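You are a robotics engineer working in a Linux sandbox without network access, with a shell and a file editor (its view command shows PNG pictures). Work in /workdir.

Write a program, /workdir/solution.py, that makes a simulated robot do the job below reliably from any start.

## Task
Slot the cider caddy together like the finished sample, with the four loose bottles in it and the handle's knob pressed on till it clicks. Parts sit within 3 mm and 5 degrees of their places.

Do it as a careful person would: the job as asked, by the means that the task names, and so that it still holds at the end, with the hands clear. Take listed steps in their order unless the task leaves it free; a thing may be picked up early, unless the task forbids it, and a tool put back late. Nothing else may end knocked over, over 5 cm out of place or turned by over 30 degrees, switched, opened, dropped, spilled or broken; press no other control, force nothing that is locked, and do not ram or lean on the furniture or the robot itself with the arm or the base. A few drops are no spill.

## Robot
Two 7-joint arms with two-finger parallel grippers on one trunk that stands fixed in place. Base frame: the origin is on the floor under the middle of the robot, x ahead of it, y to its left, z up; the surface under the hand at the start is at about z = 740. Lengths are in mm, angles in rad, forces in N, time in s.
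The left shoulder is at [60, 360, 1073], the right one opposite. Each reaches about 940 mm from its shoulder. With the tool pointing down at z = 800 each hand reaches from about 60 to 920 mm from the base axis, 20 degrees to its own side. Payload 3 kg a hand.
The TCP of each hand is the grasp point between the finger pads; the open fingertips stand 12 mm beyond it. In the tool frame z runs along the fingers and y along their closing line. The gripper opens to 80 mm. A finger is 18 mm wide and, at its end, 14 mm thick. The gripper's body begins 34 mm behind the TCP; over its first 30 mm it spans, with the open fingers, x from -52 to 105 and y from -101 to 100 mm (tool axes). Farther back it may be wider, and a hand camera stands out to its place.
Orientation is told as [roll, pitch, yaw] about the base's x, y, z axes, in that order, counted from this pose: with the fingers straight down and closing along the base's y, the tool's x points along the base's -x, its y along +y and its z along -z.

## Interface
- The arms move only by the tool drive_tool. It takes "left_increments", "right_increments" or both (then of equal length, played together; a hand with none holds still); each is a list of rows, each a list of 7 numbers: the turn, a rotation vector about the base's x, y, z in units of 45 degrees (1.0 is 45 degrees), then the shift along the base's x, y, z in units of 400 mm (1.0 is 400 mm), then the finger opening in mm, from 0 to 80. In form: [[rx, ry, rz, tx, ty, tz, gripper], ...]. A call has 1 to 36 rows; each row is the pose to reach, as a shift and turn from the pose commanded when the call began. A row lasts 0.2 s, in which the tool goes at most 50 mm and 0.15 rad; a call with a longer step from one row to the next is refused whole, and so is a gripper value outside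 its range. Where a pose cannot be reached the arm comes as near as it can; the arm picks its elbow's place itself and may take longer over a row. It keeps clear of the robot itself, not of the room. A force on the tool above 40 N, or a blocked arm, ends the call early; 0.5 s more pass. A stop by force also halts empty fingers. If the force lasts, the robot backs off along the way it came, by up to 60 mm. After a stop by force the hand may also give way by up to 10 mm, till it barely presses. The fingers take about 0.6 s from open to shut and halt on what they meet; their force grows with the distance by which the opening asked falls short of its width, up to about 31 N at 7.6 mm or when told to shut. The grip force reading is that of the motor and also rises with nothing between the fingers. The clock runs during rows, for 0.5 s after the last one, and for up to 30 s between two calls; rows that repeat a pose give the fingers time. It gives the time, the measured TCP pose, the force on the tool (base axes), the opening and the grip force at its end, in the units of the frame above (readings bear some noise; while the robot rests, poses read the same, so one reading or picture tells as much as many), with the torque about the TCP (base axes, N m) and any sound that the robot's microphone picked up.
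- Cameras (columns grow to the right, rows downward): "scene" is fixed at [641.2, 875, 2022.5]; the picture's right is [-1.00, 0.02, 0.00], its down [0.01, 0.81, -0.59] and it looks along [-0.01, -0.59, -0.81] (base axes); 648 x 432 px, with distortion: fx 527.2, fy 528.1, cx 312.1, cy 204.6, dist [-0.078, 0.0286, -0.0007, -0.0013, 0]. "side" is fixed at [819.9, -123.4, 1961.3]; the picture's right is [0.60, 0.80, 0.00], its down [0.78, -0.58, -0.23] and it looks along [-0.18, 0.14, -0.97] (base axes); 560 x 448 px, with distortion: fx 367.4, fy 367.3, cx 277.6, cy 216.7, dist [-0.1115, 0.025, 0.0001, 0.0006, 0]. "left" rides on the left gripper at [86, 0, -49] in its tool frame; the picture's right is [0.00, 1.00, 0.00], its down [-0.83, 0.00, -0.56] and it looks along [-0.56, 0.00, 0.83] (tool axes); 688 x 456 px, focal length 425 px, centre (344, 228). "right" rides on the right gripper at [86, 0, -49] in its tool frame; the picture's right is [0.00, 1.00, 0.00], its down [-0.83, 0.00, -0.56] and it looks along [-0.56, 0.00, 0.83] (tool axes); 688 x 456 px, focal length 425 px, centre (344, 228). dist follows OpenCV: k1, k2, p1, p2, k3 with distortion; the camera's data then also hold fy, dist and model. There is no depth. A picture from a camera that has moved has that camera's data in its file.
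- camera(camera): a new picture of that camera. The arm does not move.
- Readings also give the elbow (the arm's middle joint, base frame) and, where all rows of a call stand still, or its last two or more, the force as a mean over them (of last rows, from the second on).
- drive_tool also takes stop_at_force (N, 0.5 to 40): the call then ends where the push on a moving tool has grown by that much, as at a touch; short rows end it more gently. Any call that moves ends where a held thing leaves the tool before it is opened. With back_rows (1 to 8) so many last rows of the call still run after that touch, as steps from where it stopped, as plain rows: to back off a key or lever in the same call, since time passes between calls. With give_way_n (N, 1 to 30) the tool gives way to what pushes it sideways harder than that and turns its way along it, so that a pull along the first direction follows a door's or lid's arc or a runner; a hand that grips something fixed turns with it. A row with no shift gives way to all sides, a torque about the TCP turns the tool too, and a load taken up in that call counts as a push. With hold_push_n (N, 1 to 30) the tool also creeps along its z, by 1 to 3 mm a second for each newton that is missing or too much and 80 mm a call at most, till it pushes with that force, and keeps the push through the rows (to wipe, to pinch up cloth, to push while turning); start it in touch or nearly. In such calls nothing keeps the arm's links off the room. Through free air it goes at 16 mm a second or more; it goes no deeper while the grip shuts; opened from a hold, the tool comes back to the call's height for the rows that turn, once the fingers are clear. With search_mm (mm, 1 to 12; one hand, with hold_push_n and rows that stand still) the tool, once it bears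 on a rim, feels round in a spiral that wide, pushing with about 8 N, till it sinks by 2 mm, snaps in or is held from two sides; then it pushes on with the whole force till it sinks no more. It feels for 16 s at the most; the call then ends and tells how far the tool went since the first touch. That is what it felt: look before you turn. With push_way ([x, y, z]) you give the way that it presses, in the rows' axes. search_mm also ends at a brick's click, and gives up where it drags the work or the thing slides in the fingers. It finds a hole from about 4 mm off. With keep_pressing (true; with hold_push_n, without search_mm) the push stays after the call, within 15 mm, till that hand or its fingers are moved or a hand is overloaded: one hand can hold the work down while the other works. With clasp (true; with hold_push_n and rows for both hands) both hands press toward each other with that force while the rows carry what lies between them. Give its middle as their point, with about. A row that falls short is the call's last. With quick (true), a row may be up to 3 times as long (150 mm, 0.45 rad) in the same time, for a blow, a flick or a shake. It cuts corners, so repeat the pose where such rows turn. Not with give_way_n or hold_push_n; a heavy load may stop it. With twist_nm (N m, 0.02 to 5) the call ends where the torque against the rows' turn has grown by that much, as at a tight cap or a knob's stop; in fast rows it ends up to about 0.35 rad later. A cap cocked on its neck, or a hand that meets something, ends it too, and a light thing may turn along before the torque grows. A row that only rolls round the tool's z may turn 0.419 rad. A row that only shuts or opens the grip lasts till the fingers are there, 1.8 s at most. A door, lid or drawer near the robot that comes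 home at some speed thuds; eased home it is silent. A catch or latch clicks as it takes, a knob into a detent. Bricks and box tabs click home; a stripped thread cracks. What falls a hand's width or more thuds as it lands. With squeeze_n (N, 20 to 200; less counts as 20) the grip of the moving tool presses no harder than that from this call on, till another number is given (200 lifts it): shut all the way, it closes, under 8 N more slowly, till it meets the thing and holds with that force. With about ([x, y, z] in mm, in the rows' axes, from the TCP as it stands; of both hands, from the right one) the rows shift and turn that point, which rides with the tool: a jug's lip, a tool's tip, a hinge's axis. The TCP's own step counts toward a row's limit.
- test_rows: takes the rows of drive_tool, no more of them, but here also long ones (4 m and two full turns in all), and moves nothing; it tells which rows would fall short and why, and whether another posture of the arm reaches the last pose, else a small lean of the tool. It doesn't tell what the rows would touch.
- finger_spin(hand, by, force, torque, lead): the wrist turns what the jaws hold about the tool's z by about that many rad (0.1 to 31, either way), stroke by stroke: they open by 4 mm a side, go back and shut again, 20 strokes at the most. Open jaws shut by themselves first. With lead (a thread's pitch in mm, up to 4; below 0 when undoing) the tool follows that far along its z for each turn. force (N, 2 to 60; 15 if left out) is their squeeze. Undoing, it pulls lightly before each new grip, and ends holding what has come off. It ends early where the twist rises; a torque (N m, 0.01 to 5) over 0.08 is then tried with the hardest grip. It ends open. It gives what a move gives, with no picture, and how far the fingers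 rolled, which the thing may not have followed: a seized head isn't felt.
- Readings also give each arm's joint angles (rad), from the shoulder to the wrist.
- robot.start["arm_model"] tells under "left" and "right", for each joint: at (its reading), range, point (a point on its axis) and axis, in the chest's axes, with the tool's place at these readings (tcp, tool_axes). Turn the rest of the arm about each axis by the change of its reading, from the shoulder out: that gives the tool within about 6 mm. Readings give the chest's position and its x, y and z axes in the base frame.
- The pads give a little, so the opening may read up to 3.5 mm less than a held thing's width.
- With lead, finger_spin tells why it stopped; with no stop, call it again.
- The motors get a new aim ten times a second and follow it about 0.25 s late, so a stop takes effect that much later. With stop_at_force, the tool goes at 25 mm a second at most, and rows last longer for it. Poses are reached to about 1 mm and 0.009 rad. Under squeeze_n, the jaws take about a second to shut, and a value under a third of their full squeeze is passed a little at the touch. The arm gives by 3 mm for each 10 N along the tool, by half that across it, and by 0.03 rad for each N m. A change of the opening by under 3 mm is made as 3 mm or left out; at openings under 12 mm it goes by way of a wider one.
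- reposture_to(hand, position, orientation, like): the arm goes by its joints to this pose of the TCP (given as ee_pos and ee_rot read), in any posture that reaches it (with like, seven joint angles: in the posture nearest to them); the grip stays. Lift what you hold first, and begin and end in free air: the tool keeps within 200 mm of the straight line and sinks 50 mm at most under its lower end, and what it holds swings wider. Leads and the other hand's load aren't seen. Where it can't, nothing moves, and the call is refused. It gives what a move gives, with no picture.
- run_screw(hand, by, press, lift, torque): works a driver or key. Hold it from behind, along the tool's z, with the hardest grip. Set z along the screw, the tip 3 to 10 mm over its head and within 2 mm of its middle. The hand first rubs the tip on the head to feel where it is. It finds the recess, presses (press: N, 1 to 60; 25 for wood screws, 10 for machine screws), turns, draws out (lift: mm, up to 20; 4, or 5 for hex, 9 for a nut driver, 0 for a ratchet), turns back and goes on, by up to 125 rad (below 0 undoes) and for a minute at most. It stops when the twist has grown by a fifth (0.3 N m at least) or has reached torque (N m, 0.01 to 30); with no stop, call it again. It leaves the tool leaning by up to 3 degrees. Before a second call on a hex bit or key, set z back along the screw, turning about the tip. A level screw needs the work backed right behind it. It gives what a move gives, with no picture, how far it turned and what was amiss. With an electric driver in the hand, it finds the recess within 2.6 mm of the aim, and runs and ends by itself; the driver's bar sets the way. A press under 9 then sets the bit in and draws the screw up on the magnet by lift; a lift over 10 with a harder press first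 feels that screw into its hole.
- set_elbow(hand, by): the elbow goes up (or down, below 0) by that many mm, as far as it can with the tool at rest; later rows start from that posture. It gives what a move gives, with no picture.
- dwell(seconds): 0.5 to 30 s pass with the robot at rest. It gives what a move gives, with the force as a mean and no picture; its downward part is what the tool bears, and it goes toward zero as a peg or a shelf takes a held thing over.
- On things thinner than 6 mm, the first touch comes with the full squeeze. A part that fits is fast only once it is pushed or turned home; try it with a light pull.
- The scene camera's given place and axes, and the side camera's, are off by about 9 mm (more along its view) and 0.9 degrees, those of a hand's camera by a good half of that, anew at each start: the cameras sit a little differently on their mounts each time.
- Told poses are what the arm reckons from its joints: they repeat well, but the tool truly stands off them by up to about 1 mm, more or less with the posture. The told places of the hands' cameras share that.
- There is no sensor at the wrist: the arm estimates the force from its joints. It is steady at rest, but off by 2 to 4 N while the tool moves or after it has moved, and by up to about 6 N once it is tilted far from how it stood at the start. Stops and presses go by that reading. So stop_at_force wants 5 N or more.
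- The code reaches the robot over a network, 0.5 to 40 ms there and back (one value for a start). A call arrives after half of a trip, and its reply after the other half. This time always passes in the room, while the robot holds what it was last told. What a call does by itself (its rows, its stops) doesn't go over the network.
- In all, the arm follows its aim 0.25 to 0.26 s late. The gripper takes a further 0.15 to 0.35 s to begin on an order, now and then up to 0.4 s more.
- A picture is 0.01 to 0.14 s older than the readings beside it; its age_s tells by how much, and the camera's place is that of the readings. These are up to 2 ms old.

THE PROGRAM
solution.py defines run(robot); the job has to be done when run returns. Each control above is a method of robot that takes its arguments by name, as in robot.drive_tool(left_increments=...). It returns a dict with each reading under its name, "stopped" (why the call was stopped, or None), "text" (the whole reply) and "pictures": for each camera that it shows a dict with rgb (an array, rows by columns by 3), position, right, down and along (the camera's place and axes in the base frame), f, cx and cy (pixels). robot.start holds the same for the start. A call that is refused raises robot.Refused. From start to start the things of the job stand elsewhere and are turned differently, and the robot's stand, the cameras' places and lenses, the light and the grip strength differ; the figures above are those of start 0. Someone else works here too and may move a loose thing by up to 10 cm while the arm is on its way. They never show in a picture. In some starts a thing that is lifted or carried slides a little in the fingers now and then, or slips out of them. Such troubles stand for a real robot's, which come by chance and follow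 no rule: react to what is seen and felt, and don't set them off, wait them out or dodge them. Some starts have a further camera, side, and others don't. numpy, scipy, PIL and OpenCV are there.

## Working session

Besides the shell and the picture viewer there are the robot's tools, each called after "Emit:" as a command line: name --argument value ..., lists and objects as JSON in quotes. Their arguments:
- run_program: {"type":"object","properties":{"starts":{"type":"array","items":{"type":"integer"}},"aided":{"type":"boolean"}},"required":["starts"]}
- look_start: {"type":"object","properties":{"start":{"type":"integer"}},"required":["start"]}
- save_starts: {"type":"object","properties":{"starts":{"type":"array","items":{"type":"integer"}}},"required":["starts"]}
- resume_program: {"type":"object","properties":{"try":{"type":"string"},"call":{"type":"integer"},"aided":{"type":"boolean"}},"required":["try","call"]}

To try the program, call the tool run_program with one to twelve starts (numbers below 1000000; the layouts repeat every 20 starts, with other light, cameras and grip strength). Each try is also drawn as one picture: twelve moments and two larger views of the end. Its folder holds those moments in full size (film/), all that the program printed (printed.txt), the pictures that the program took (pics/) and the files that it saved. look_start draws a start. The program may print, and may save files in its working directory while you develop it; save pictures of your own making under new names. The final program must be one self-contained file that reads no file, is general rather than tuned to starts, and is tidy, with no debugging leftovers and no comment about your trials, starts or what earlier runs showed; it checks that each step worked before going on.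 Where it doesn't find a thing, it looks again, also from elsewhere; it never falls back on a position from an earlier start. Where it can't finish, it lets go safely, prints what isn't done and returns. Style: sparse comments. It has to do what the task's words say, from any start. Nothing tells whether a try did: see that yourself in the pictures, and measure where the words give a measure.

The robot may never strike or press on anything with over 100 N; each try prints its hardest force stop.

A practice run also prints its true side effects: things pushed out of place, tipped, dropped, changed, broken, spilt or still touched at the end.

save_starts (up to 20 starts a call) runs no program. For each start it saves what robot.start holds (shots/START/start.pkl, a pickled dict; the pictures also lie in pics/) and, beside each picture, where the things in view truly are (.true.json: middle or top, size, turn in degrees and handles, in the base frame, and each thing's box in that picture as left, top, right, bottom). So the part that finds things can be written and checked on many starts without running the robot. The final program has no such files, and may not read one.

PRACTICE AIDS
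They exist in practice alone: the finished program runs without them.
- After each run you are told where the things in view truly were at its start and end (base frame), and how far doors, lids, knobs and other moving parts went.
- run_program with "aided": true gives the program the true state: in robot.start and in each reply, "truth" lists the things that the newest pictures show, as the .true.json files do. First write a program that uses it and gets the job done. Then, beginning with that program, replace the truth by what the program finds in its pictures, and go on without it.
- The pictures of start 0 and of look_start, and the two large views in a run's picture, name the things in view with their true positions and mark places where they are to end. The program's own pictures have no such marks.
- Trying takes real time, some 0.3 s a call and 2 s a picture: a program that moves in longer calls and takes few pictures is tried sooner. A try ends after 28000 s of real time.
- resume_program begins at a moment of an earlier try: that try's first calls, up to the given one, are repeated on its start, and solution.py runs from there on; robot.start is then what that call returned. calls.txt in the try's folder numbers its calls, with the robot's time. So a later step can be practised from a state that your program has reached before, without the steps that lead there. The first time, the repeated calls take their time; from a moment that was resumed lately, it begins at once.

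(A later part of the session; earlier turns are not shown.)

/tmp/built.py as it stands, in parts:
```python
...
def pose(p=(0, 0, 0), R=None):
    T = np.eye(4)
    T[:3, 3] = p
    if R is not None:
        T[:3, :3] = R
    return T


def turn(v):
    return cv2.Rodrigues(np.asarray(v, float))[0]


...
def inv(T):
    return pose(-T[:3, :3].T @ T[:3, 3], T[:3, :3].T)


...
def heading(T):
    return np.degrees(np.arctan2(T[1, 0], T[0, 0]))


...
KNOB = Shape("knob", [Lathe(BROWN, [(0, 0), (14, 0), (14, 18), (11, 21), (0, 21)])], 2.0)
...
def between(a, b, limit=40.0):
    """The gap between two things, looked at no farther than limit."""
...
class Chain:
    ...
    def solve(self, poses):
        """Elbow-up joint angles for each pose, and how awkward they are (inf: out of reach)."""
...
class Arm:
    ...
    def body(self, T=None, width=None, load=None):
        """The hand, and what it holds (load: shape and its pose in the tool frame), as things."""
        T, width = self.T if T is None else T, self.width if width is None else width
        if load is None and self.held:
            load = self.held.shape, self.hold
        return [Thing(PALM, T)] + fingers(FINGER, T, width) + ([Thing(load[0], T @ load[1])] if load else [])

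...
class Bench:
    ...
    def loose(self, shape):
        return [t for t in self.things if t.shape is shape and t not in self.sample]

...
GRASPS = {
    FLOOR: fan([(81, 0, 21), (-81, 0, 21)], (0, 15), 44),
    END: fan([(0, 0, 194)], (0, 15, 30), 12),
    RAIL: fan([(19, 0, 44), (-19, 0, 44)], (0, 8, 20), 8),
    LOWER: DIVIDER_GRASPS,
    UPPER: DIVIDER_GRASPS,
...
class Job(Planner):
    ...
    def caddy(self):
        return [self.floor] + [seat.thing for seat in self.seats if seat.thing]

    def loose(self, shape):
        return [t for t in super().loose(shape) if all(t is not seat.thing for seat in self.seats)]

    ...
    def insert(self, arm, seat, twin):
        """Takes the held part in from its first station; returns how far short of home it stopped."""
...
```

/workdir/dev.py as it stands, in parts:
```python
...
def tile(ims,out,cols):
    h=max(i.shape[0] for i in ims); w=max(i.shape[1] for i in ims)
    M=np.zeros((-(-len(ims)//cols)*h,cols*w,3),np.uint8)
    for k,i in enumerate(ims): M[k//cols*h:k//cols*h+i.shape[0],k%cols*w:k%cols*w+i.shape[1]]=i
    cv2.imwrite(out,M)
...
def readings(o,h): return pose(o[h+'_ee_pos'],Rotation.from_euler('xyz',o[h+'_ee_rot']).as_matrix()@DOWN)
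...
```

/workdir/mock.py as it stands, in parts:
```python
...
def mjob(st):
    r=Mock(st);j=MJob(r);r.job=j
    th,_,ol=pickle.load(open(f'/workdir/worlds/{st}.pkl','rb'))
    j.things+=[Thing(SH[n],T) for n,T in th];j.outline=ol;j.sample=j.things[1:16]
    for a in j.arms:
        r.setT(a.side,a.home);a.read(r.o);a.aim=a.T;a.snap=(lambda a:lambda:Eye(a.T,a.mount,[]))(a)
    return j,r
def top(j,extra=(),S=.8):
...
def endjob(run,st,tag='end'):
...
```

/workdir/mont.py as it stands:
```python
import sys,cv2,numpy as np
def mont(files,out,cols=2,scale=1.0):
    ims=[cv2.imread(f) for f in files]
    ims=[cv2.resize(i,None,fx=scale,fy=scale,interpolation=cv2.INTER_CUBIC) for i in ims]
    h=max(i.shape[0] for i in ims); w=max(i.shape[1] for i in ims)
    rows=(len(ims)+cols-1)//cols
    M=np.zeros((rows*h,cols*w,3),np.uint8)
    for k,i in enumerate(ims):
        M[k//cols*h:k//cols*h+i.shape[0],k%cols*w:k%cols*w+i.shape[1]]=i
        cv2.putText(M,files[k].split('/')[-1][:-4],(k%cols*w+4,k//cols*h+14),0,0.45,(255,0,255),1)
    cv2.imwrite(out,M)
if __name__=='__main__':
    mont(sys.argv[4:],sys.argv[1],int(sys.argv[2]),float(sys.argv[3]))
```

```bash
cd /workdir && cat > /tmp/a.py <<'E'
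import sys; sys.path.insert(0,'/workdir')
from mock import *
log=pickle.load(open('/workdir/runs/013_start14/log.pkl','rb'))
j,r=endjob(12,14)
knob=j.loose(KNOB)[0]
def Tof(o,h): return readings(o,h)
for k in (16,17,19):
    n,kw,o=log[k]
    h='left' if 'left_increments' in kw else 'right'
    prev=[x for x in log[:k] if x[2] and 'left_ee_pos' in x[2]][-1][2]
    A=Tof(prev,h);arm=getattr(j,h)
    print(k,o['text'][:200])
    for row in kw[h+'_increments']:
        T=pose(A[:3,3]+np.array(row[3:6])*400,turn(np.array(row[:3])*np.pi/4)@A[:3,:3])
        load=(KNOB,inv(GRASPS[KNOB][0].T)) if h=='right' else ()
        q,aw=arm.chain.solve([T])
        res=[(round(between(part,t,40),1),part.name,t.name) for part in arm.body(T,27,load) for t in j.caddy()]
        print(T[:3,3],T[:3,2],q[0],min(res))
    print(o[h+'_joint angles'])
E
python3 /tmp/a.py | cut -c1-200
```

```text
16 time_s: 1011.5
left_ee_pos: [359.6, 530.0, 1129.7]
left_ee_rot: [-0.002, 0.002, 0.002]
left_force: [0.1, -0.5, 0.7]
left_ft_torque: [0.09, 0.02, 0.17]
left_width: 39.5
left_gripper_force: 0.0
left_joi
[ 719.61 -120.07  805.5 ] [ 0.01 -0.01 -1.  ] [ 0.35  0.81 -0.    1.56 -0.01  0.77  0.18] (np.float64(8.2), 'palm', 'end')
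[ 719.64 -120.01  820.3 ] [ 0.01 -0.01 -1.  ] [ 0.35  0.79 -0.    1.56 -0.01  0.79  0.18] (np.float64(16.3), 'palm', 'end')
[ 719.69 -119.92  842.49] [ 0.01 -0.01 -1.  ] [ 0.35  0.75 -0.    1.57 -0.01  0.82  0.18] (np.float64(32.8), 'palm', 'bottle')
[ 719.75 -119.81  872.09] [ 0.01 -0.01 -1.  ] [ 0.35  0.7  -0.    1.57 -0.01  0.87  0.18] (np.float64(36.0), 'palm', 'bottle')
[ 719.8  -119.69  901.68] [ 0.01 -0.01 -1.  ] [ 0.35  0.65 -0.    1.57 -0.01  0.92  0.18] (40, 'finger', 'bottle')
[ 719.86 -119.59  927.58] [ 0.01 -0.01 -1.  ] [ 0.35  0.62 -0.    1.56 -0.01  0.97  0.18] (40, 'finger', 'bottle')
[ 719.88 -119.54  938.68] [ 0.01 -0.01 -1.  ] [ 0.35  0.6  -0.    1.55 -0.01  0.99  0.18] (40, 'finger', 'bottle')
[ 719.89 -119.51  946.08] [ 0.01 -0.01 -1.  ] [ 0.35  0.59 -0.    1.54 -0.01  1.    0.18] (40, 'finger', 'bottle')
[ 719.9  -119.5   949.77] [ 0.01 -0.01 -1.  ] [ 0.35  0.59 -0.    1.54 -0.01  1.01  0.18] (40, 'finger', 'bottle')
[ 718.73 -119.46  950.22] [ 0.02 -0.   -1.  ] [ 0.35  0.58 -0.    1.56 -0.01  0.98  0.17] (40, 'finger', 'bottle')
[ 716.38 -119.38  951.11] [ 0.05  0.   -1.  ] [ 0.35  0.55 -0.    1.61 -0.02  0.94  0.15] (40, 'finger', 'bottle')
[ 712.86 -119.26  952.44] [ 0.09  0.02 -1.  ] [ 0.36  0.52 -0.    1.67 -0.02  0.87  0.12] (40, 'finger', 'bottle')
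[ 708.17 -119.1   954.22] [ 0.14  0.04 -0.99] [ 0.36  0.48 -0.    1.74 -0.02  0.77  0.07] (40, 'finger', 'bottle')
[ 703.47 -118.94  956.  ] [ 0.19  0.06 -0.98] [ 0.36  0.45 -0.    1.81 -0.01  0.68  0.02] (40, 'finger', 'bottle')
[ 698.78 -118.79  957.77] [ 0.24  0.09 -0.97] [ 0.36  0.42  0.    1.88  0.01  0.59 -0.05] (40, 'finger', 'bottle')
[ 694.08 -118.63  959.55] [ 0.28  0.13 -0.95] [ 0.36  0.39  0.    1.94  0.05  0.5  -0.12] (40, 'finger', 'bottle')
[ 689.39 -118.47  961.33] [ 0.32  0.17 -0.93] [ 0.37  0.36  0.    2.    0.11  0.42 -0.22] (40, 'finger', 'bottle')
[ 684.7  -118.31  963.11] [ 0.35  0.21 -0.91] [ 0.37  0.34  0.    2.05  0.2   0.34 -0.35] (40, 'finger', 'bottle')
[ 680.   -118.15  964.89] [ 0.38  0.26 -0.89] [ 0.39  0.33  0.    2.09  0.35  0.27 -0.52] (40, 'finger', 'bottle')
[ 675.31 -117.99  966.66] [ 0.41  0.3  -0.86] [ 0.41  0.31  0.    2.11  0.55  0.23 -0.75] (40, 'finger', 'bottle')
[ 670.61 -117.83  968.44] [ 0.43  0.35 -0.83] [ 0.42  0.3   0.    2.12  0.8   0.21 -1.01] (40, 'finger', 'bottle')
[ 665.92 -117.67  970.22] [ 0.44  0.41 -0.8 ] [ 0.44  0.29  0.    2.12  1.04  0.21 -1.27] (40, 'finger', 'bottle')
[ 661.23 -117.51  972.  ] [ 0.45  0.46 -0.76] [ 0.44  0.28  0.    2.11  1.25  0.24 -1.51] (40, 'finger', 'bottle')
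[ 656.53 -117.36  973.77] [ 0.46  0.51 -0.73] [ 0.43  0.27  0.    2.12  1.41  0.28 -1.71] (40, 'finger', 'bottle')
[ 651.84 -117.2   975.55] [ 0.46  0.56 -0.69] [ 0.41  0.25  0.    2.13  1.54  0.34 -1.88] (40, 'finger', 'bottle')
[ 647.14 -117.04  977.33] [ 0.45  0.62 -0.65] [ 0.39  0.24  0.    2.14  1.63  0.41 -2.  ] (40, 'finger', 'bottle')
[ 642.45 -116.88  979.11] [ 0.44  0.67 -0.6 ] [ 0.36  0.23  0.    2.16  1.69  0.49 -2.11] (np.float64(39.9), 'finger', 'end')
[ 637.76 -116.72  980.89] [ 0.42  0.71 -0.56] [ 0.34  0.22  0.    2.18  1.72  0.57 -2.19] (40, 'finger', 'bottle')
[ 633.06 -116.56  982.66] [ 0.4   0.76 -0.51] [ 0.31  0.21  0.    2.19  1.75  0.66 -2.25] (40, 'finger', 'bottle')
[ 628.37 -116.4   984.44] [ 0.37  0.8  -0.46] [ 0.28  0.21  0.    2.21  1.76  0.75 -2.31] (40, 'finger', 'bottle')
[ 623.67 -116.24  986.22] [ 0.34  0.84 -0.41] [ 0.26  0.21  0.    2.22  1.76  0.84 -2.35] (40, 'finger', 'bottle')
[ 618.98 -116.09  988.  ] [ 0.31  0.88 -0.36] [ 0.23  0.22  0.    2.23  1.75  0.93 -2.39] (40, 'finger', 'bottle')
[ 614.29 -115.93  989.77] [ 0.27  0.91 -0.31] [ 0.2   0.23  0.    2.23  1.74  1.02 -2.42] (40, 'finger', 'bottle')
[ 609.59 -115.77  991.55] [ 0.23  0.94 -0.26] [ 0.17  0.24  0.    2.23  1.73  1.11 -2.44] (40, 'finger', 'bottle')
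[ 604.9  -115.61  993.33] [ 0.18  0.96 -0.2 ] [ 0.15  0.26  0.    2.22  1.71  1.2  -2.47] (40, 'finger', 'bottle')
[ 600.2  -115.45  995.11] [ 0.14  0.98 -0.15] [ 0.13  0.29  0.    2.21  1.69  1.29 -2.49] (40, 'finger', 'bottle')
[-1.19, 1.599, 1.424, 2.328, -0.349, 0.291, -1.372]
17 time_s: 1014.4
left_ee_pos: [359.5, 530.0, 1129.7]
left_ee_rot: [0.0, 0.002, 0.002]
left_force: [0.1, 0.0, 1.2]
left_ft_torque: [0.15, 0.08, 0.16]
left_width: 39.5
left_gripper_force: 0.1
left_joint a
[ 595.11 -115.94  996.68] [ 0.09  0.99 -0.09] [ 0.11  0.31  0.    2.2   1.67  1.38 -2.51] (40, 'finger', 'bottle')
[ 591.   -115.8   998.23] [ 0.05  1.   -0.04] [ 0.09  0.34  0.    2.18  1.66  1.45 -2.52] (40, 'finger', 'bottle')
[ 589.24 -115.74  998.9 ] [ 0.03  1.   -0.02] [ 0.09  0.35  0.    2.18  1.65  1.49 -2.52] (40, 'finger', 'bottle')
[ 588.07 -115.7   999.34] [ 0.02  1.   -0.01] [ 0.08  0.36  0.    2.17  1.64  1.51 -2.53] (40, 'finger', 'bottle')
[ 587.48 -115.68  999.57] [ 0.01  1.   -0.  ] [ 0.08  0.36  0.    2.17  1.64  1.52 -2.53] (40, 'finger', 'bottle')
[ 587.48 -115.68  992.33] [ 0.01  1.   -0.  ] [ 0.08  0.38  0.    2.17  1.64  1.52 -2.54] (40, 'finger', 'bottle')
[ 587.48 -115.68  977.85] [ 0.01  1.   -0.  ] [ 0.08  0.41  0.    2.16  1.64  1.52 -2.56] (np.float64(39.9), 'knob', 'handle')
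[ 587.48 -115.68  956.12] [ 0.01  1.   -0.  ] [ 0.08  0.46  0.    2.14  1.65  1.52 -2.6 ] (np.float64(26.9), 'knob', 'handle')
[ 587.48 -115.68  938.02] [ 0.01  1.   -0.  ] [ 0.08  0.5   0.    2.13  1.65  1.53 -2.63] (np.float64(26.7), 'knob', 'handle')
[ 587.48 -115.68  927.16] [ 0.01  1.   -0.  ] [ 0.08  0.53  0.    2.12  1.65  1.53 -2.64] (np.float64(26.7), 'knob', 'handle')
[ 587.48 -115.68  923.54] [ 0.01  1.   -0.  ] [ 0.08  0.54  0.    2.12  1.65  1.53 -2.65] (np.float64(26.6), 'knob', 'handle')
[ 587.48 -115.68  919.92] [ 0.01  1.   -0.  ] [ 0.08  0.55  0.    2.11  1.65  1.53 -2.65] (np.float64(26.6), 'knob', 'handle')
[-1.145, 1.562, 1.306, 2.224, 0.234, 0.51, -2.007]
19 time_s: 1018.9
left_ee_pos: [513.9, -61.3, 1020.9]
left_ee_rot: [0.002, -0.413, -0.351]
left_force: [-1.2, 2.2, 1.6]
left_ft_torque: [-0.28, 0.22, -0.01]
left_width: 79.4
left_gripper_force: 0.1
left_
[ 362.23  519.54 1127.78] [ 0.01 -0.   -1.  ] [-0.49 -0.69  0.    2.56  0.    1.27 -0.49] (40, 'finger', 'bottle')
[ 367.69  498.61 1123.94] [ 0.02 -0.   -1.  ] [-0.43 -0.72  0.    2.59  0.01  1.25 -0.45] (40, 'finger', 'bottle')
[ 375.89  467.21 1118.18] [ 0.04 -0.   -1.  ] [-0.33 -0.74  0.    2.63  0.02  1.22 -0.38] (40, 'finger', 'bottle')
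[ 386.81  425.35 1110.5 ] [ 0.07 -0.   -1.  ] [-0.21 -0.76  0.    2.67  0.02  1.17 -0.27] (40, 'finger', 'bottle')
[ 397.73  383.49 1102.82] [ 0.1  -0.01 -0.99] [-0.08 -0.76  0.    2.69  0.02  1.11 -0.17] (40, 'finger', 'bottle')
[ 408.66  341.63 1095.13] [ 0.13 -0.01 -0.99] [ 0.05 -0.73  0.    2.71  0.01  1.04 -0.06] (40, 'finger', 'bottle')
[ 419.58  299.77 1087.45] [ 0.16 -0.02 -0.99] [ 0.17 -0.69 -0.    2.71 -0.01  0.96  0.04] (40, 'finger', 'bottle')
[ 430.51  257.91 1079.77] [ 0.19 -0.03 -0.98] [ 0.28 -0.62 -0.    2.69 -0.03  0.88  0.13] (40, 'finger', 'bottle')
[ 441.43  216.06 1072.09] [ 0.21 -0.04 -0.98] [ 0.37 -0.54 -0.    2.66 -0.06  0.81  0.22] (40, 'finger', 'bottle')
[ 452.35  174.2  1064.41] [ 0.24 -0.05 -0.97] [ 0.46 -0.45 -0.    2.62 -0.09  0.73  0.31] (40, 'finger', 'bottle')
[ 463.28  132.34 1056.73] [ 0.27 -0.06 -0.96] [ 0.53 -0.35 -0.    2.57 -0.13  0.66  0.39] (40, 'finger', 'bottle')
[ 474.2    90.48 1049.05] [ 0.29 -0.08 -0.95] [ 0.59 -0.25 -0.    2.5  -0.17  0.61  0.46] (40, 'finger', 'bottle')
[ 485.13   48.62 1041.36] [ 0.32 -0.09 -0.94] [ 0.65 -0.15 -0.    2.43 -0.22  0.56  0.54] (40, 'finger', 'bottle')
[ 496.05    6.76 1033.68] [ 0.34 -0.11 -0.93] [ 0.69 -0.04 -0.    2.34 -0.27  0.52  0.6 ] (40, 'finger', 'bottle')
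[ 505.61  -29.87 1026.96] [ 0.36 -0.12 -0.92] [ 0.73  0.05 -0.    2.25 -0.31  0.5   0.65] (40, 'finger', 'bottle')
[ 509.71  -45.56 1024.08] [ 0.37 -0.13 -0.92] [ 0.75  0.09 -0.    2.21 -0.33  0.49  0.67] (40, 'finger', 'bottle')
[ 512.44  -56.03 1022.16] [ 0.38 -0.13 -0.92] [ 0.75  0.11 -0.    2.18 -0.34  0.49  0.68] (40, 'finger', 'bottle')
[ 513.8   -61.26 1021.2 ] [ 0.38 -0.14 -0.92] [ 0.76  0.13 -0.    2.17 -0.35  0.49  0.69] (40, 'finger', 'bottle')
[-1.035, -0.642, 1.735, 2.129, 0.792, 0.627, -0.084]
```

```bash
cd /workdir && cat > /tmp/a.py <<'E'
import sys; sys.path.insert(0,'/workdir')
from mock import *
log=pickle.load(open('/workdir/runs/013_start14/log.pkl','rb'))
j,r=endjob(12,14)
for k in range(4,18):
    n,kw,o=log[k]
    if n!='drive_tool': continue
    T=readings(o,'right');arm=j.right
    res=[(round(float(between(part,t,40)),1),part.name,t.name) for part in arm.body(T,o['right_width'],()) for t in j.caddy()]
    print(k,T[:3,3],o['right_force'],o['right_ft_torque'],sorted(res)[:3],o['right_joint angles'],[x for x in o if not x.startswith(('left','right','chest'))])
E
python3 /tmp/a.py | cut -c1-300; ls runs/013_start14/film; python3 mont.py v/a.png 2 1 runs/013_start14/pics/679_right.png runs/013_start14/pics/681_right.png runs/013_start14/pics/694_right.png runs/013_start14/pics/695_left.png
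```

```text
4 [ 718.3 -121.   832.1] [0.4, -1.1, 2.8] [0.16, -0.22, 0.18] [(27.7, 'palm', 'end'), (30.0, 'finger', 'end'), (31.8, 'palm', 'rail')] [0.145, 0.782, 0.244, 1.564, -0.237, 0.827, 0.326] ['stopped', 'text', 'time_s', 'truth', 'pictures']
5 [ 718.4 -121.1  832.4] [0.4, -1.0, 2.8] [0.15, -0.21, 0.16] [(28.0, 'palm', 'end'), (30.2, 'finger', 'end'), (32.1, 'palm', 'rail')] [0.145, 0.78, 0.244, 1.566, -0.237, 0.827, 0.326] ['stopped', 'text', 'time_s', 'truth', 'pictures']
7 [ 719.3 -120.9  797.1] [-0.7, -2.3, 0.3] [0.34, -0.31, 0.13] [(9.0, 'palm', 'end'), (20.2, 'palm', 'rail'), (30.4, 'finger', 'end')] [0.157, 0.848, 0.23, 1.543, -0.25, 0.78, 0.325] ['stopped', 'text', 'time_s', 'truth', 'pictures']
9 [ 719.6 -120.8  781.5] [-1.0, -2.3, 1.2] [0.31, -0.26, 0.09] [(7.6, 'palm', 'end'), (18.5, 'palm', 'rail'), (30.2, 'finger', 'end')] [0.155, 0.878, 0.229, 1.539, -0.255, 0.749, 0.307] ['stopped', 'text', 'time_s', 'truth', 'pictures']
10 [ 718.3 -121.1  781.7] [-0.9, -1.3, 0.5] [0.18, -0.33, 0.11] [(5.3, 'palm', 'end'), (16.2, 'palm', 'rail'), (28.7, 'finger', 'end')] [0.159, 0.871, 0.225, 1.55, -0.264, 0.738, 0.307] ['stopped', 'text', 'time_s', 'truth', 'pictures']
11 [ 719.6 -120.7  781.2] [-0.4, -2.1, 0.8] [0.33, -0.19, 0.14] [(7.7, 'palm', 'end'), (18.5, 'palm', 'rail'), (29.8, 'finger', 'end')] [0.164, 0.878, 0.22, 1.536, -0.264, 0.754, 0.318] ['stopped', 'text', 'time_s', 'truth', 'pictures']
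12 [ 720.8 -121.1  759.7] [0.1, -0.9, 1.4] [0.24, -0.19, 0.0] [(8.5, 'palm', 'end'), (19.4, 'palm', 'rail'), (29.4, 'palm', 'bottle')] [0.171, 0.923, 0.209, 1.517, -0.269, 0.723, 0.319] ['stopped', 'text', 'time_s', 'the right forearm leant on something, up to 10 N', 'truth', 'pictures']
13 [ 719.2 -120.9  758.4] [-0.6, -1.4, 3.8] [0.18, -0.24, 0.17] [(7.3, 'palm', 'end'), (18.2, 'palm', 'rail'), (28.5, 'palm', 'bottle')] [0.169, 0.923, 0.211, 1.52, -0.265, 0.723, 0.319] ['stopped', 'text', 'time_s', 'the right forearm leant on something, up to 9 N', 'truth', 'pictures']
14 [ 719.6 -120.1  798.1] [-1.3, -2.3, 0.8] [0.31, -0.22, 0.1] [(8.1, 'palm', 'end'), (18.9, 'palm', 'rail'), (32.5, 'palm', 'bottle')] [0.162, 0.845, 0.223, 1.548, -0.251, 0.773, 0.312] ['stopped', 'text', 'time_s', 'truth', 'pictures']
16 [ 599.8 -116.1  994.9] [2.8, -0.2, 1.4] [0.23, -0.62, 0.32] [(40.0, 'finger', 'bottle'), (40.0, 'finger', 'bottle'), (40.0, 'finger', 'bottle')] [-1.19, 1.599, 1.424, 2.328, -0.349, 0.291, -1.372] ['stopped', 'text', 'time_s', 'truth', 'pictures']
17 [ 587.5 -115.2  920.5] [4.3, -0.6, 2.2] [-0.06, -0.51, 0.44] [(31.1, 'finger', 'handle'), (31.2, 'finger', 'handle'), (40.0, 'finger', 'bottle')] [-1.145, 1.562, 1.306, 2.224, 0.234, 0.51, -2.007] ['stopped', 'text', 'time_s', 'truth', 'pictures']
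00_0s.png
01_39s.png
02_64s.png
03_126s.png
04_193s.png
05_245s.png
06_346s.png
07_431s.png
08_596s.png
09_821s.png
10_916s.png
11_1064s.png
```

View /workdir/v/a.png

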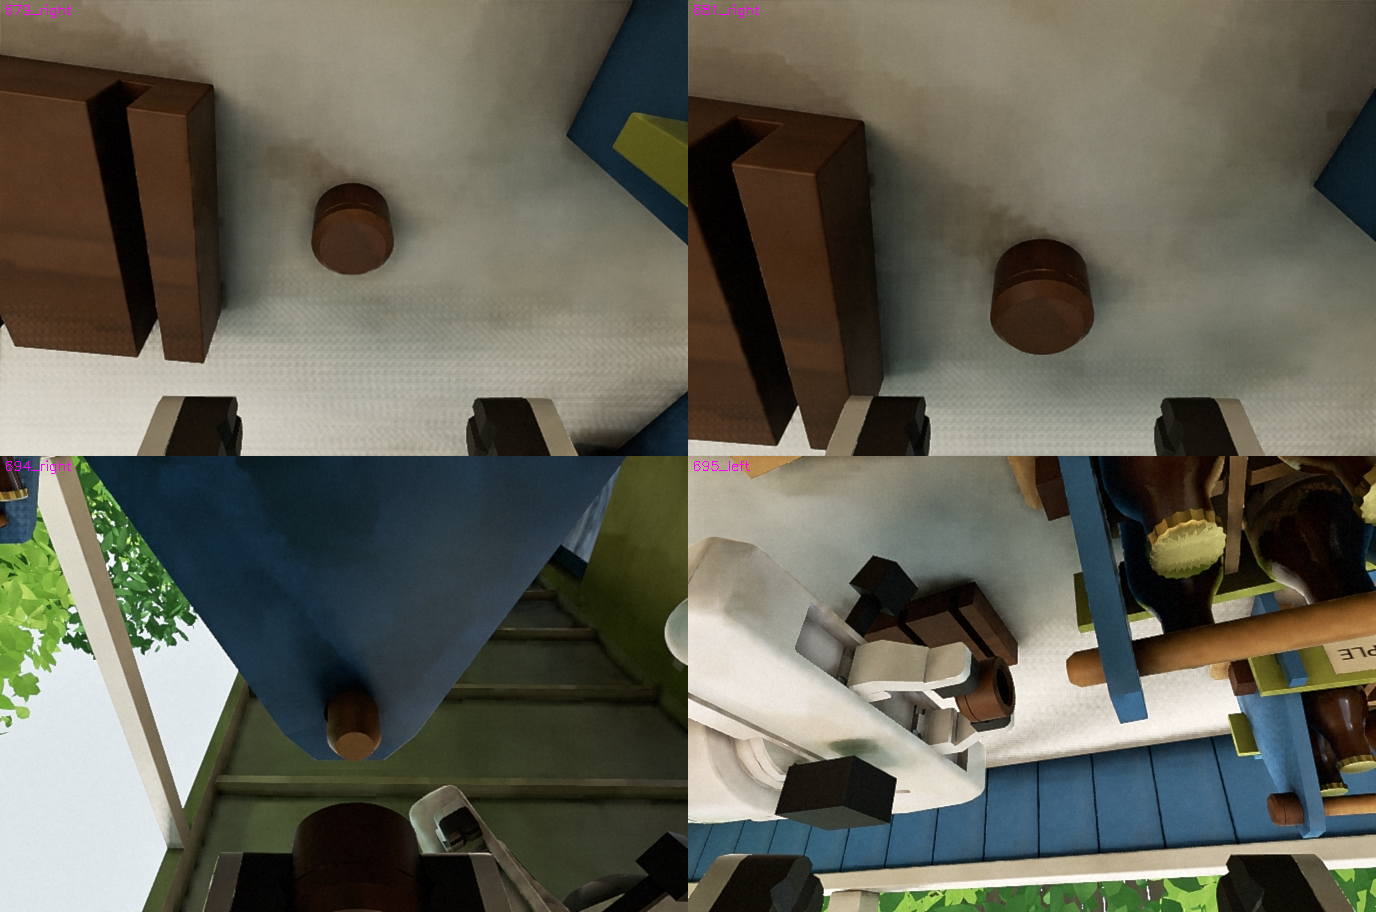

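```bash
cd /workdir && cat > /tmp/a.py <<'E'
import glob,pickle,collections
for f in sorted(glob.glob('/workdir/runs/*/log.pkl')):
    log=pickle.load(open(f,'rb'))
    for k,(n,kw,o) in enumerate(log):
        if not o: print(f[-22:-8],k,n,kw.get('why'));continue
        ex=[(x,o[x]) for x in o if not x.startswith(('left_','right_','chest')) and x not in('stopped','text','time_s','truth','pictures','arm_model')]
        if n=='test_rows' or n=='camera' or k==0: continue
        if ex or o.get('stopped'): print(f[-22:-8],k,n,ex,o.get('stopped'))
E
python3 /tmp/a.py | cut -c1-230 | tail -70; python3 - <<'E'
import pickle,numpy as np
s=pickle.load(open('/workdir/shots/0/start.pkl','rb'))
for h in('left','right'):
    m=s['arm_model'][h];print(h)
    for k in m: print(k,np.round(np.array(m[k]),3).tolist())
E
```

```text
uns/012_start3 244 drive_tool [("right joints allow a turn about the tool's z of", [1.92, -4.189])] None
uns/012_start3 245 drive_tool [("right joints allow a turn about the tool's z of", [1.92, -4.189])] None
uns/012_start3 247 drive_tool [("right joints allow a turn about the tool's z of", [1.92, -4.189])] None
uns/012_start3 249 drive_tool [("right joints allow a turn about the tool's z of", [1.92, -4.189])] None
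uns/012_start3 250 drive_tool [("right joints allow a turn about the tool's z of", [1.92, -4.189])] None
uns/012_start3 251 drive_tool [("right joints allow a turn about the tool's z of", [1.92, -4.189])] None
uns/012_start3 252 drive_tool [("right joints allow a turn about the tool's z of", [1.92, -4.189])] None
uns/012_start3 253 drive_tool [("right joints allow a turn about the tool's z of", [1.92, -4.189])] None
uns/012_start3 254 drive_tool [("right joints allow a turn about the tool's z of", [1.92, -4.189])] None
uns/012_start3 256 drive_tool [("right joints allow a turn about the tool's z of", [1.222, -5.061])] None
uns/012_start3 258 drive_tool [("left joints allow a turn about the tool's z of", [2.269, -3.316])] None
uns/012_start3 261 drive_tool [("right joints allow a turn about the tool's z of", [1.222, -5.061])] None
uns/012_start3 262 drive_tool [("right joints allow a turn about the tool's z of", [1.222, -5.061])] None
uns/012_start3 263 drive_tool [("right joints allow a turn about the tool's z of", [1.222, -5.061])] None
uns/012_start3 264 drive_tool [("right joints allow a turn about the tool's z of", [1.222, -5.061])] None
uns/012_start3 267 drive_tool [("right joints allow a turn about the tool's z of", [1.222, -5.061])] None
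uns/012_start3 268 drive_tool [("right joints allow a turn about the tool's z of", [1.222, -5.061])] None
uns/012_start3 269 drive_tool [("right joints allow a turn about the tool's z of", [1.222, -5.061])] None
uns/012_start3 270 drive_tool [("right joints allow a turn about the tool's z of", [1.222, -5.061]), ('stopped in row 10 (right hand)', "the force on the tool changed by as much as was asked; the commanded pose now lies on the row
uns/012_start3 271 drive_tool [("right joints allow a turn about the tool's z of", [1.222, -5.061])] None
uns/012_start3 272 drive_tool [("right joints allow a turn about the tool's z of", [1.222, -5.061])] None
uns/012_start3 273 drive_tool [("right joints allow a turn about the tool's z of", [1.222, -5.061])] None
uns/012_start3 274 drive_tool [("right joints allow a turn about the tool's z of", [1.222, -5.061])] None
uns/012_start3 275 drive_tool [("right joints allow a turn about the tool's z of", [1.222, -5.061])] None
uns/012_start3 276 drive_tool [("right joints allow a turn about the tool's z of", [1.222, -5.061])] None
uns/012_start3 280 drive_tool [("left joints allow a turn about the tool's z of", [4.189, -3.665])] None
ns/013_start14 2 drive_tool [("left joints allow a turn about the tool's z of", [4.189, -3.665])] None
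ns/013_start14 4 drive_tool [("right joints allow a turn about the tool's z of", [2.269, -4.363])] None
ns/013_start14 5 drive_tool [("right joints allow a turn about the tool's z of", [2.269, -4.363])] None
ns/013_start14 7 drive_tool [("right joints allow a turn about the tool's z of", [2.269, -4.363])] None
ns/013_start14 9 drive_tool [("right joints allow a turn about the tool's z of", [2.269, -4.363])] None
ns/013_start14 10 drive_tool [("right joints allow a turn about the tool's z of", [2.269, -4.363])] None
ns/013_start14 11 drive_tool [("right joints allow a turn about the tool's z of", [2.269, -4.363])] None
ns/013_start14 12 drive_tool [("right joints allow a turn about the tool's z of", [2.269, -4.363]), ('the right forearm leant on something, up to 10 N', '')] None
ns/013_start14 13 drive_tool [("right joints allow a turn about the tool's z of", [2.269, -4.363]), ('the right forearm leant on something, up to 9 N', '')] None
ns/013_start14 14 drive_tool [("right joints allow a turn about the tool's z of", [2.269, -4.363])] None
ns/013_start14 16 drive_tool [("right joints allow a turn about the tool's z of", [4.538, -2.443])] None
ns/013_start14 17 drive_tool [("right joints allow a turn about the tool's z of", [4.712, -1.745])] None
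ns/013_start14 19 drive_tool [("left joints allow a turn about the tool's z of", [4.189, -2.269])] None
ns/013_start14 22 drive_tool [("right joints allow a turn about the tool's z of", [4.712, -1.745])] None
ns/013_start14 25 drive_tool [("right joints allow a turn about the tool's z of", [4.712, -1.745])] None
ns/013_start14 26 drive_tool [("right joints allow a turn about the tool's z of", [4.712, -1.745])] None
ns/013_start14 29 drive_tool [("right joints allow a turn about the tool's z of", [4.712, -1.745])] None
ns/013_start14 30 drive_tool [("right joints allow a turn about the tool's z of", [4.712, -1.745])] None
ns/013_start14 31 drive_tool [("right joints allow a turn about the tool's z of", [4.712, -1.745])] None
ns/013_start14 33 drive_tool [("left joints allow a turn about the tool's z of", [2.269, -4.014])] None
ns/013_start14 34 drive_tool [("left joints allow a turn about the tool's z of", [2.269, -4.014])] None
ns/013_start14 36 drive_tool [("left joints allow a turn about the tool's z of", [2.269, -3.84])] None
ns/013_start14 39 drive_tool [("right joints allow a turn about the tool's z of", [4.712, -1.745]), ('stopped in row 15 (right hand)', "the force on the tool changed by as much as was asked; the commanded pose now lies on the row'
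ns/013_start14 40 drive_tool [("left joints allow a turn about the tool's z of", [2.269, -3.84]), ("right joints allow a turn about the tool's z of", [4.712, -1.745])] None
ns/013_start14 41 drive_tool [("left joints allow a turn about the tool's z of", [2.269, -3.84]), ("right joints allow a turn about the tool's z of", [4.712, -1.745])] None
ns/013_start14 42 drive_tool [("left joints allow a turn about the tool's z of", [2.269, -3.84]), ("right joints allow a turn about the tool's z of", [4.712, -1.745])] None
ns/013_start14 43 drive_tool [("left joints allow a turn about the tool's z of", [2.269, -3.84]), ("right joints allow a turn about the tool's z of", [4.712, -1.745])] None
ns/013_start14 44 drive_tool [("left joints allow a turn about the tool's z of", [2.269, -3.84]), ("right joints allow a turn about the tool's z of", [4.712, -1.745])] None
ns/013_start14 45 drive_tool [("left joints allow a turn about the tool's z of", [2.269, -3.84]), ("right joints allow a turn about the tool's z of", [4.712, -1.745])] None
ns/013_start14 46 drive_tool [("left joints allow a turn about the tool's z of", [2.269, -3.84]), ("right joints allow a turn about the tool's z of", [4.712, -1.745])] None
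ns/013_start14 47 drive_tool [("left joints allow a turn about the tool's z of", [2.269, -3.84]), ("right joints allow a turn about the tool's z of", [4.712, -1.745])] None
ns/013_start14 48 drive_tool [("left joints allow a turn about the tool's z of", [2.269, -3.84]), ("right joints allow a turn about the tool's z of", [4.712, -1.745])] None
ns/013_start14 49 drive_tool [("left joints allow a turn about the tool's z of", [2.269, -3.84]), ("right joints allow a turn about the tool's z of", [4.712, -1.745])] None
ns/013_start14 50 drive_tool [("left joints allow a turn about the tool's z of", [2.269, -3.84]), ("right joints allow a turn about the tool's z of", [4.712, -1.745])] None
ns/013_start14 51 drive_tool [("left joints allow a turn about the tool's z of", [2.269, -3.84]), ("right joints allow a turn about the tool's z of", [4.712, -1.745])] None
ns/013_start14 52 drive_tool [("left joints allow a turn about the tool's z of", [2.269, -3.84]), ("right joints allow a turn about the tool's z of", [4.712, -1.745])] None
ns/013_start14 53 drive_tool [("left joints allow a turn about the tool's z of", [2.269, -3.84]), ("right joints allow a turn about the tool's z of", [4.712, -1.745])] None
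ns/013_start14 54 drive_tool [("left joints allow a turn about the tool's z of", [2.269, -3.84]), ("right joints allow a turn about the tool's z of", [4.712, -1.745])] None
ns/013_start14 55 drive_tool [("left joints allow a turn about the tool's z of", [2.269, -3.84]), ("right joints allow a turn about the tool's z of", [4.712, -1.745])] None
ns/013_start14 58 drive_tool [("right joints allow a turn about the tool's z of", [4.712, -1.745])] None
ns/013_start14 59 drive_tool [("right joints allow a turn about the tool's z of", [4.712, -1.745])] None
ns/013_start14 60 drive_tool [("right joints allow a turn about the tool's z of", [4.712, -1.745])] None
ns/013_start14 61 drive_tool [("left joints allow a turn about the tool's z of", [2.269, -4.014])] None
ns/013_start14 62 drive_tool [("left joints allow a turn about the tool's z of", [2.269, -4.014])] None
left
at [0.078, -0.363, 0.128, 2.38, 0.049, 1.123, 0.175]
range [[-2.862, 2.862], [-1.728, 1.728], [-2.862, 2.862], [0.105, 3.037], [-2.862, 2.862], [-0.576, 3.124], [-3.648, 2.077]]
point [[60.0, 360.0, 0.0], [60.0, 360.0, 0.0], [-51.9, 368.8, 295.4], [23.6, 352.3, 324.5], [398.7, 281.2, 232.1], [398.7, 281.2, 232.1], [485.3, 265.9, 125.1]]
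axis [[0.0, 0.0, -1.0], [0.078, 0.997, 0.0], [0.354, -0.028, -0.935], [0.197, 0.979, 0.045], [-0.887, 0.158, 0.434], [0.176, 0.984, 0.001], [0.0, -0.001, 1.0]]Traceback (most recent call last):
    return bound(*args, **kwds)
numpy._core._exceptions._UFuncOutputCastingError: Cannot cast ufunc 'multiply' output from dtype('float64') to dtype('bool') with casting rule 'same_kind'

During handling of the above exception, another exception occurred:

Traceback (most recent call last):
  File "<stdin>", line 5, in <module>
numpy._core._exceptions._UFuncOutputCastingError: Cannot cast ufunc 'multiply' output from dtype('float64') to dtype('bool') with casting rule 'same_kind'
```

```bash
cd /workdir && python3 mont.py v/a.png 2 1 start0/pics/000_scene.png start0/pics/000_side.png runs/013_start14/film/10_916s.png runs/013_start14/film/04_193s.png
```

```text
(no output)
```

View /workdir/v/a.png

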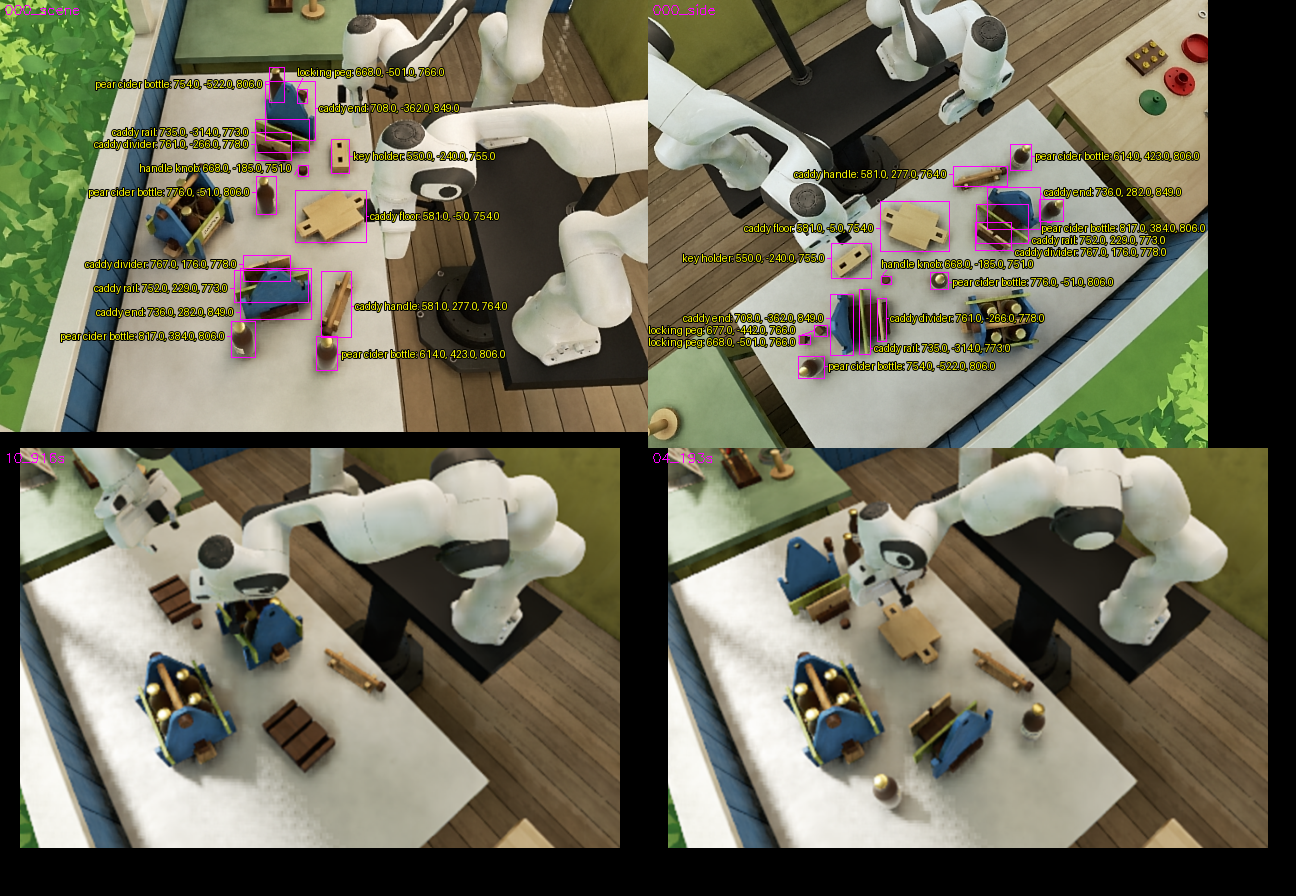

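```bash
cd /workdir && cat > ev.py <<'E'
import glob,pickle,sys
for f in sorted(glob.glob('/workdir/runs/%s*/log.pkl'%(sys.argv[1] if len(sys.argv)>1 else ''))):
    log=pickle.load(open(f,'rb'));tag=f.split('/')[-2]
    for k,(n,kw,o) in enumerate(log):
        if not o: print(tag,k,n,kw.get('why'));continue
        if n=='test_rows' or n=='camera' or k==0: continue
        ex=[(x+' '+str(o[x]))[:110] for x in o if not x.startswith(('left_','right_','chest')) and 'joints allow' not in x and x not in('stopped','text','time_s','truth','pictures','arm_model') and 'changed by as much' not in str(o[x])]
        if ex: print(tag,k,n,ex)
E
python3 ev.py | cut -c1-200 | tail -50; python3 - <<'E'
import pickle,numpy as np
s=pickle.load(open('/workdir/shots/0/start.pkl','rb'))
print(s['arm_model']['right'])
log=pickle.load(open('/workdir/runs/012_start14/log.pkl','rb'))
import collections
Q=np.array([[o['left_joint angles'],o['right_joint angles']] for n,k,o in log if o and 'left_ee_pos' in o]);P=np.array([[o['left_ee_pos'],o['right_ee_pos']] for n,k,o in log if o and 'left_ee_pos' in o])
low=P[:,:,2]<950
print(np.round(np.percentile(np.abs(Q[low][:,2]),[25,50,75,90,99]),2))
E
```

```text
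004_start0 67 drive_tool ['stops so far 3, the hardest at 53 N']
004_start0 68 drive_tool ['stops so far 3, the hardest at 53 N']
004_start0 70 drive_tool ['stops so far 3, the hardest at 53 N']
004_start0 72 drive_tool ['stops so far 3, the hardest at 53 N']
004_start0 74 dwell ['stops so far 3, the hardest at 53 N']
004_start0 77 drive_tool ['stops so far 3, the hardest at 53 N']
004_start0 80 drive_tool ['stops so far 3, the hardest at 53 N']
004_start0 81 drive_tool ['stops so far 3, the hardest at 53 N']
004_start0 82 drive_tool ['stops so far 3, the hardest at 53 N']
004_start0 83 drive_tool ['stops so far 3, the hardest at 53 N']
007_start17 77 set_elbow ['left hand out of reach, approached as far as the arm can row 1']
008_start12 100 set_elbow ['left hand out of reach, approached as far as the arm can row 1']
008_start12 101 set_elbow ['left hand out of reach, approached as far as the arm can row 1']
008_start12 104 set_elbow ['right hand out of reach, approached as far as the arm can row 1']
008_start12 105 set_elbow ['right hand out of reach, approached as far as the arm can row 1']
008_start13 100 set_elbow ['left hand out of reach, approached as far as the arm can row 1']
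008_start13 101 set_elbow ['left hand out of reach, approached as far as the arm can row 1']
008_start13 104 set_elbow ['right hand out of reach, approached as far as the arm can row 1']
008_start13 105 set_elbow ['right hand out of reach, approached as far as the arm can row 1']
008_start14 101 set_elbow ['left hand out of reach, approached as far as the arm can row 1']
008_start14 102 set_elbow ['left hand out of reach, approached as far as the arm can row 1']
008_start14 106 set_elbow ['right hand out of reach, approached as far as the arm can row 1']
008_start14 107 set_elbow ['right hand out of reach, approached as far as the arm can row 1']
008_start15 90 set_elbow ['left hand out of reach, approached as far as the arm can row 1']
008_start15 91 set_elbow ['left hand out of reach, approached as far as the arm can row 1']
008_start15 92 set_elbow ['right hand out of reach, approached as far as the arm can row 1']
008_start15 93 set_elbow ['right hand out of reach, approached as far as the arm can row 1']
008_start16 94 set_elbow ['left hand out of reach, approached as far as the arm can row 1']
008_start16 95 set_elbow ['left hand out of reach, approached as far as the arm can row 1']
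008_start16 98 set_elbow ['right hand out of reach, approached as far as the arm can row 1']
008_start16 99 set_elbow ['right hand out of reach, approached as far as the arm can row 1']
008_start17 100 set_elbow ['left hand out of reach, approached as far as the arm can row 1']
008_start17 101 set_elbow ['left hand out of reach, approached as far as the arm can row 1']
008_start17 113 set_elbow ['right hand out of reach, approached as far as the arm can row 1']
008_start17 114 set_elbow ['right hand out of reach, approached as far as the arm can row 1']
008_start18 97 set_elbow ['left hand out of reach, approached as far as the arm can row 1']
008_start18 98 set_elbow ['left hand out of reach, approached as far as the arm can row 1']
008_start18 101 set_elbow ['right hand out of reach, approached as far as the arm can row 1']
008_start18 102 set_elbow ['right hand out of reach, approached as far as the arm can row 1']
008_start19 103 set_elbow ['left hand out of reach, approached as far as the arm can row 1']
008_start19 104 set_elbow ['left hand out of reach, approached as far as the arm can row 1']
008_start19 108 set_elbow ['right hand out of reach, approached as far as the arm can row 1']
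008_start19 109 set_elbow ['right hand out of reach, approached as far as the arm can row 1']
010_start3 167 set_elbow ['right hand out of reach, approached as far as the arm can row 1']
011_start3 101 drive_tool ['stopped in row 7 (left hand) the held thing left the tool; the commanded pose is now the measured one']
012_start0 187 set_elbow ['right hand out of reach, approached as far as the arm can row 1']
012_start14 149 set_elbow ['right hand out of reach, approached as far as the arm can row 1']
012_start3 170 set_elbow ['right hand out of reach, approached as far as the arm can row 1']
013_start14 12 drive_tool ['the right forearm leant on something, up to 10 N ']
013_start14 13 drive_tool ['the right forearm leant on something, up to 9 N ']
{'at': [0.25936, -0.08727, 0.08866, 2.39267, 0.01047, 0.83531, 0.34016], 'range': [[-2.86234, 2.86234], [-1.72788, 1.72788], [-2.86234, 2.86234], [0.10472, 3.03687], [-2.86234, 2.86234], [-0.57596, 3.12414], [-3.64774, 2.07694]], 'point': [[60.0, -360.0, 0.0], [60.0, -360.0, 0.0], [33.4, -367.1, 314.8], [110.7, -339.0, 322.0], [431.0, -224.5, 125.6], [431.0, -224.5, 125.6], [514.0, -195.1, 18.7]], 'axis': [[0.0, 0.0, 1.0], [-0.2565, 0.9665, 0.0], [-0.0842, -0.0223, 0.9962], [-0.3407, 0.9401, -0.0077], [0.6992, 0.2479, -0.6706], [-0.3341, 0.9425, 0.0001], [0.0004, 0.0002, -1.0]], 'slides': [False, False, False, False, False, False, False], 'tcp': [514.0, -195.1, -81.3], 'tool_axes': [[-1.0, -0.0005, -0.0004], [-0.0005, 1.0, 0.0002], [0.0004, 0.0002, -1.0]]}
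[0.3  0.45 0.63 0.96 1.19]
```

```bash
cd /workdir && cat > /tmp/a.py <<'E'
import sys; sys.path.insert(0,'/workdir')
from mock import *
ims=[]
for s in range(20):
    j,r=mjob(s);im=top(j,S=.36)[20:-5,30:-30].copy();cv2.putText(im,str(s)+' %d'%heading(j.things[0].T),(5,20),0,.6,(0,0,255),2);ims.append(im)
tile(ims,'/workdir/v/a.png',4)
E
python3 /tmp/a.py
```

```text
(no output)
```

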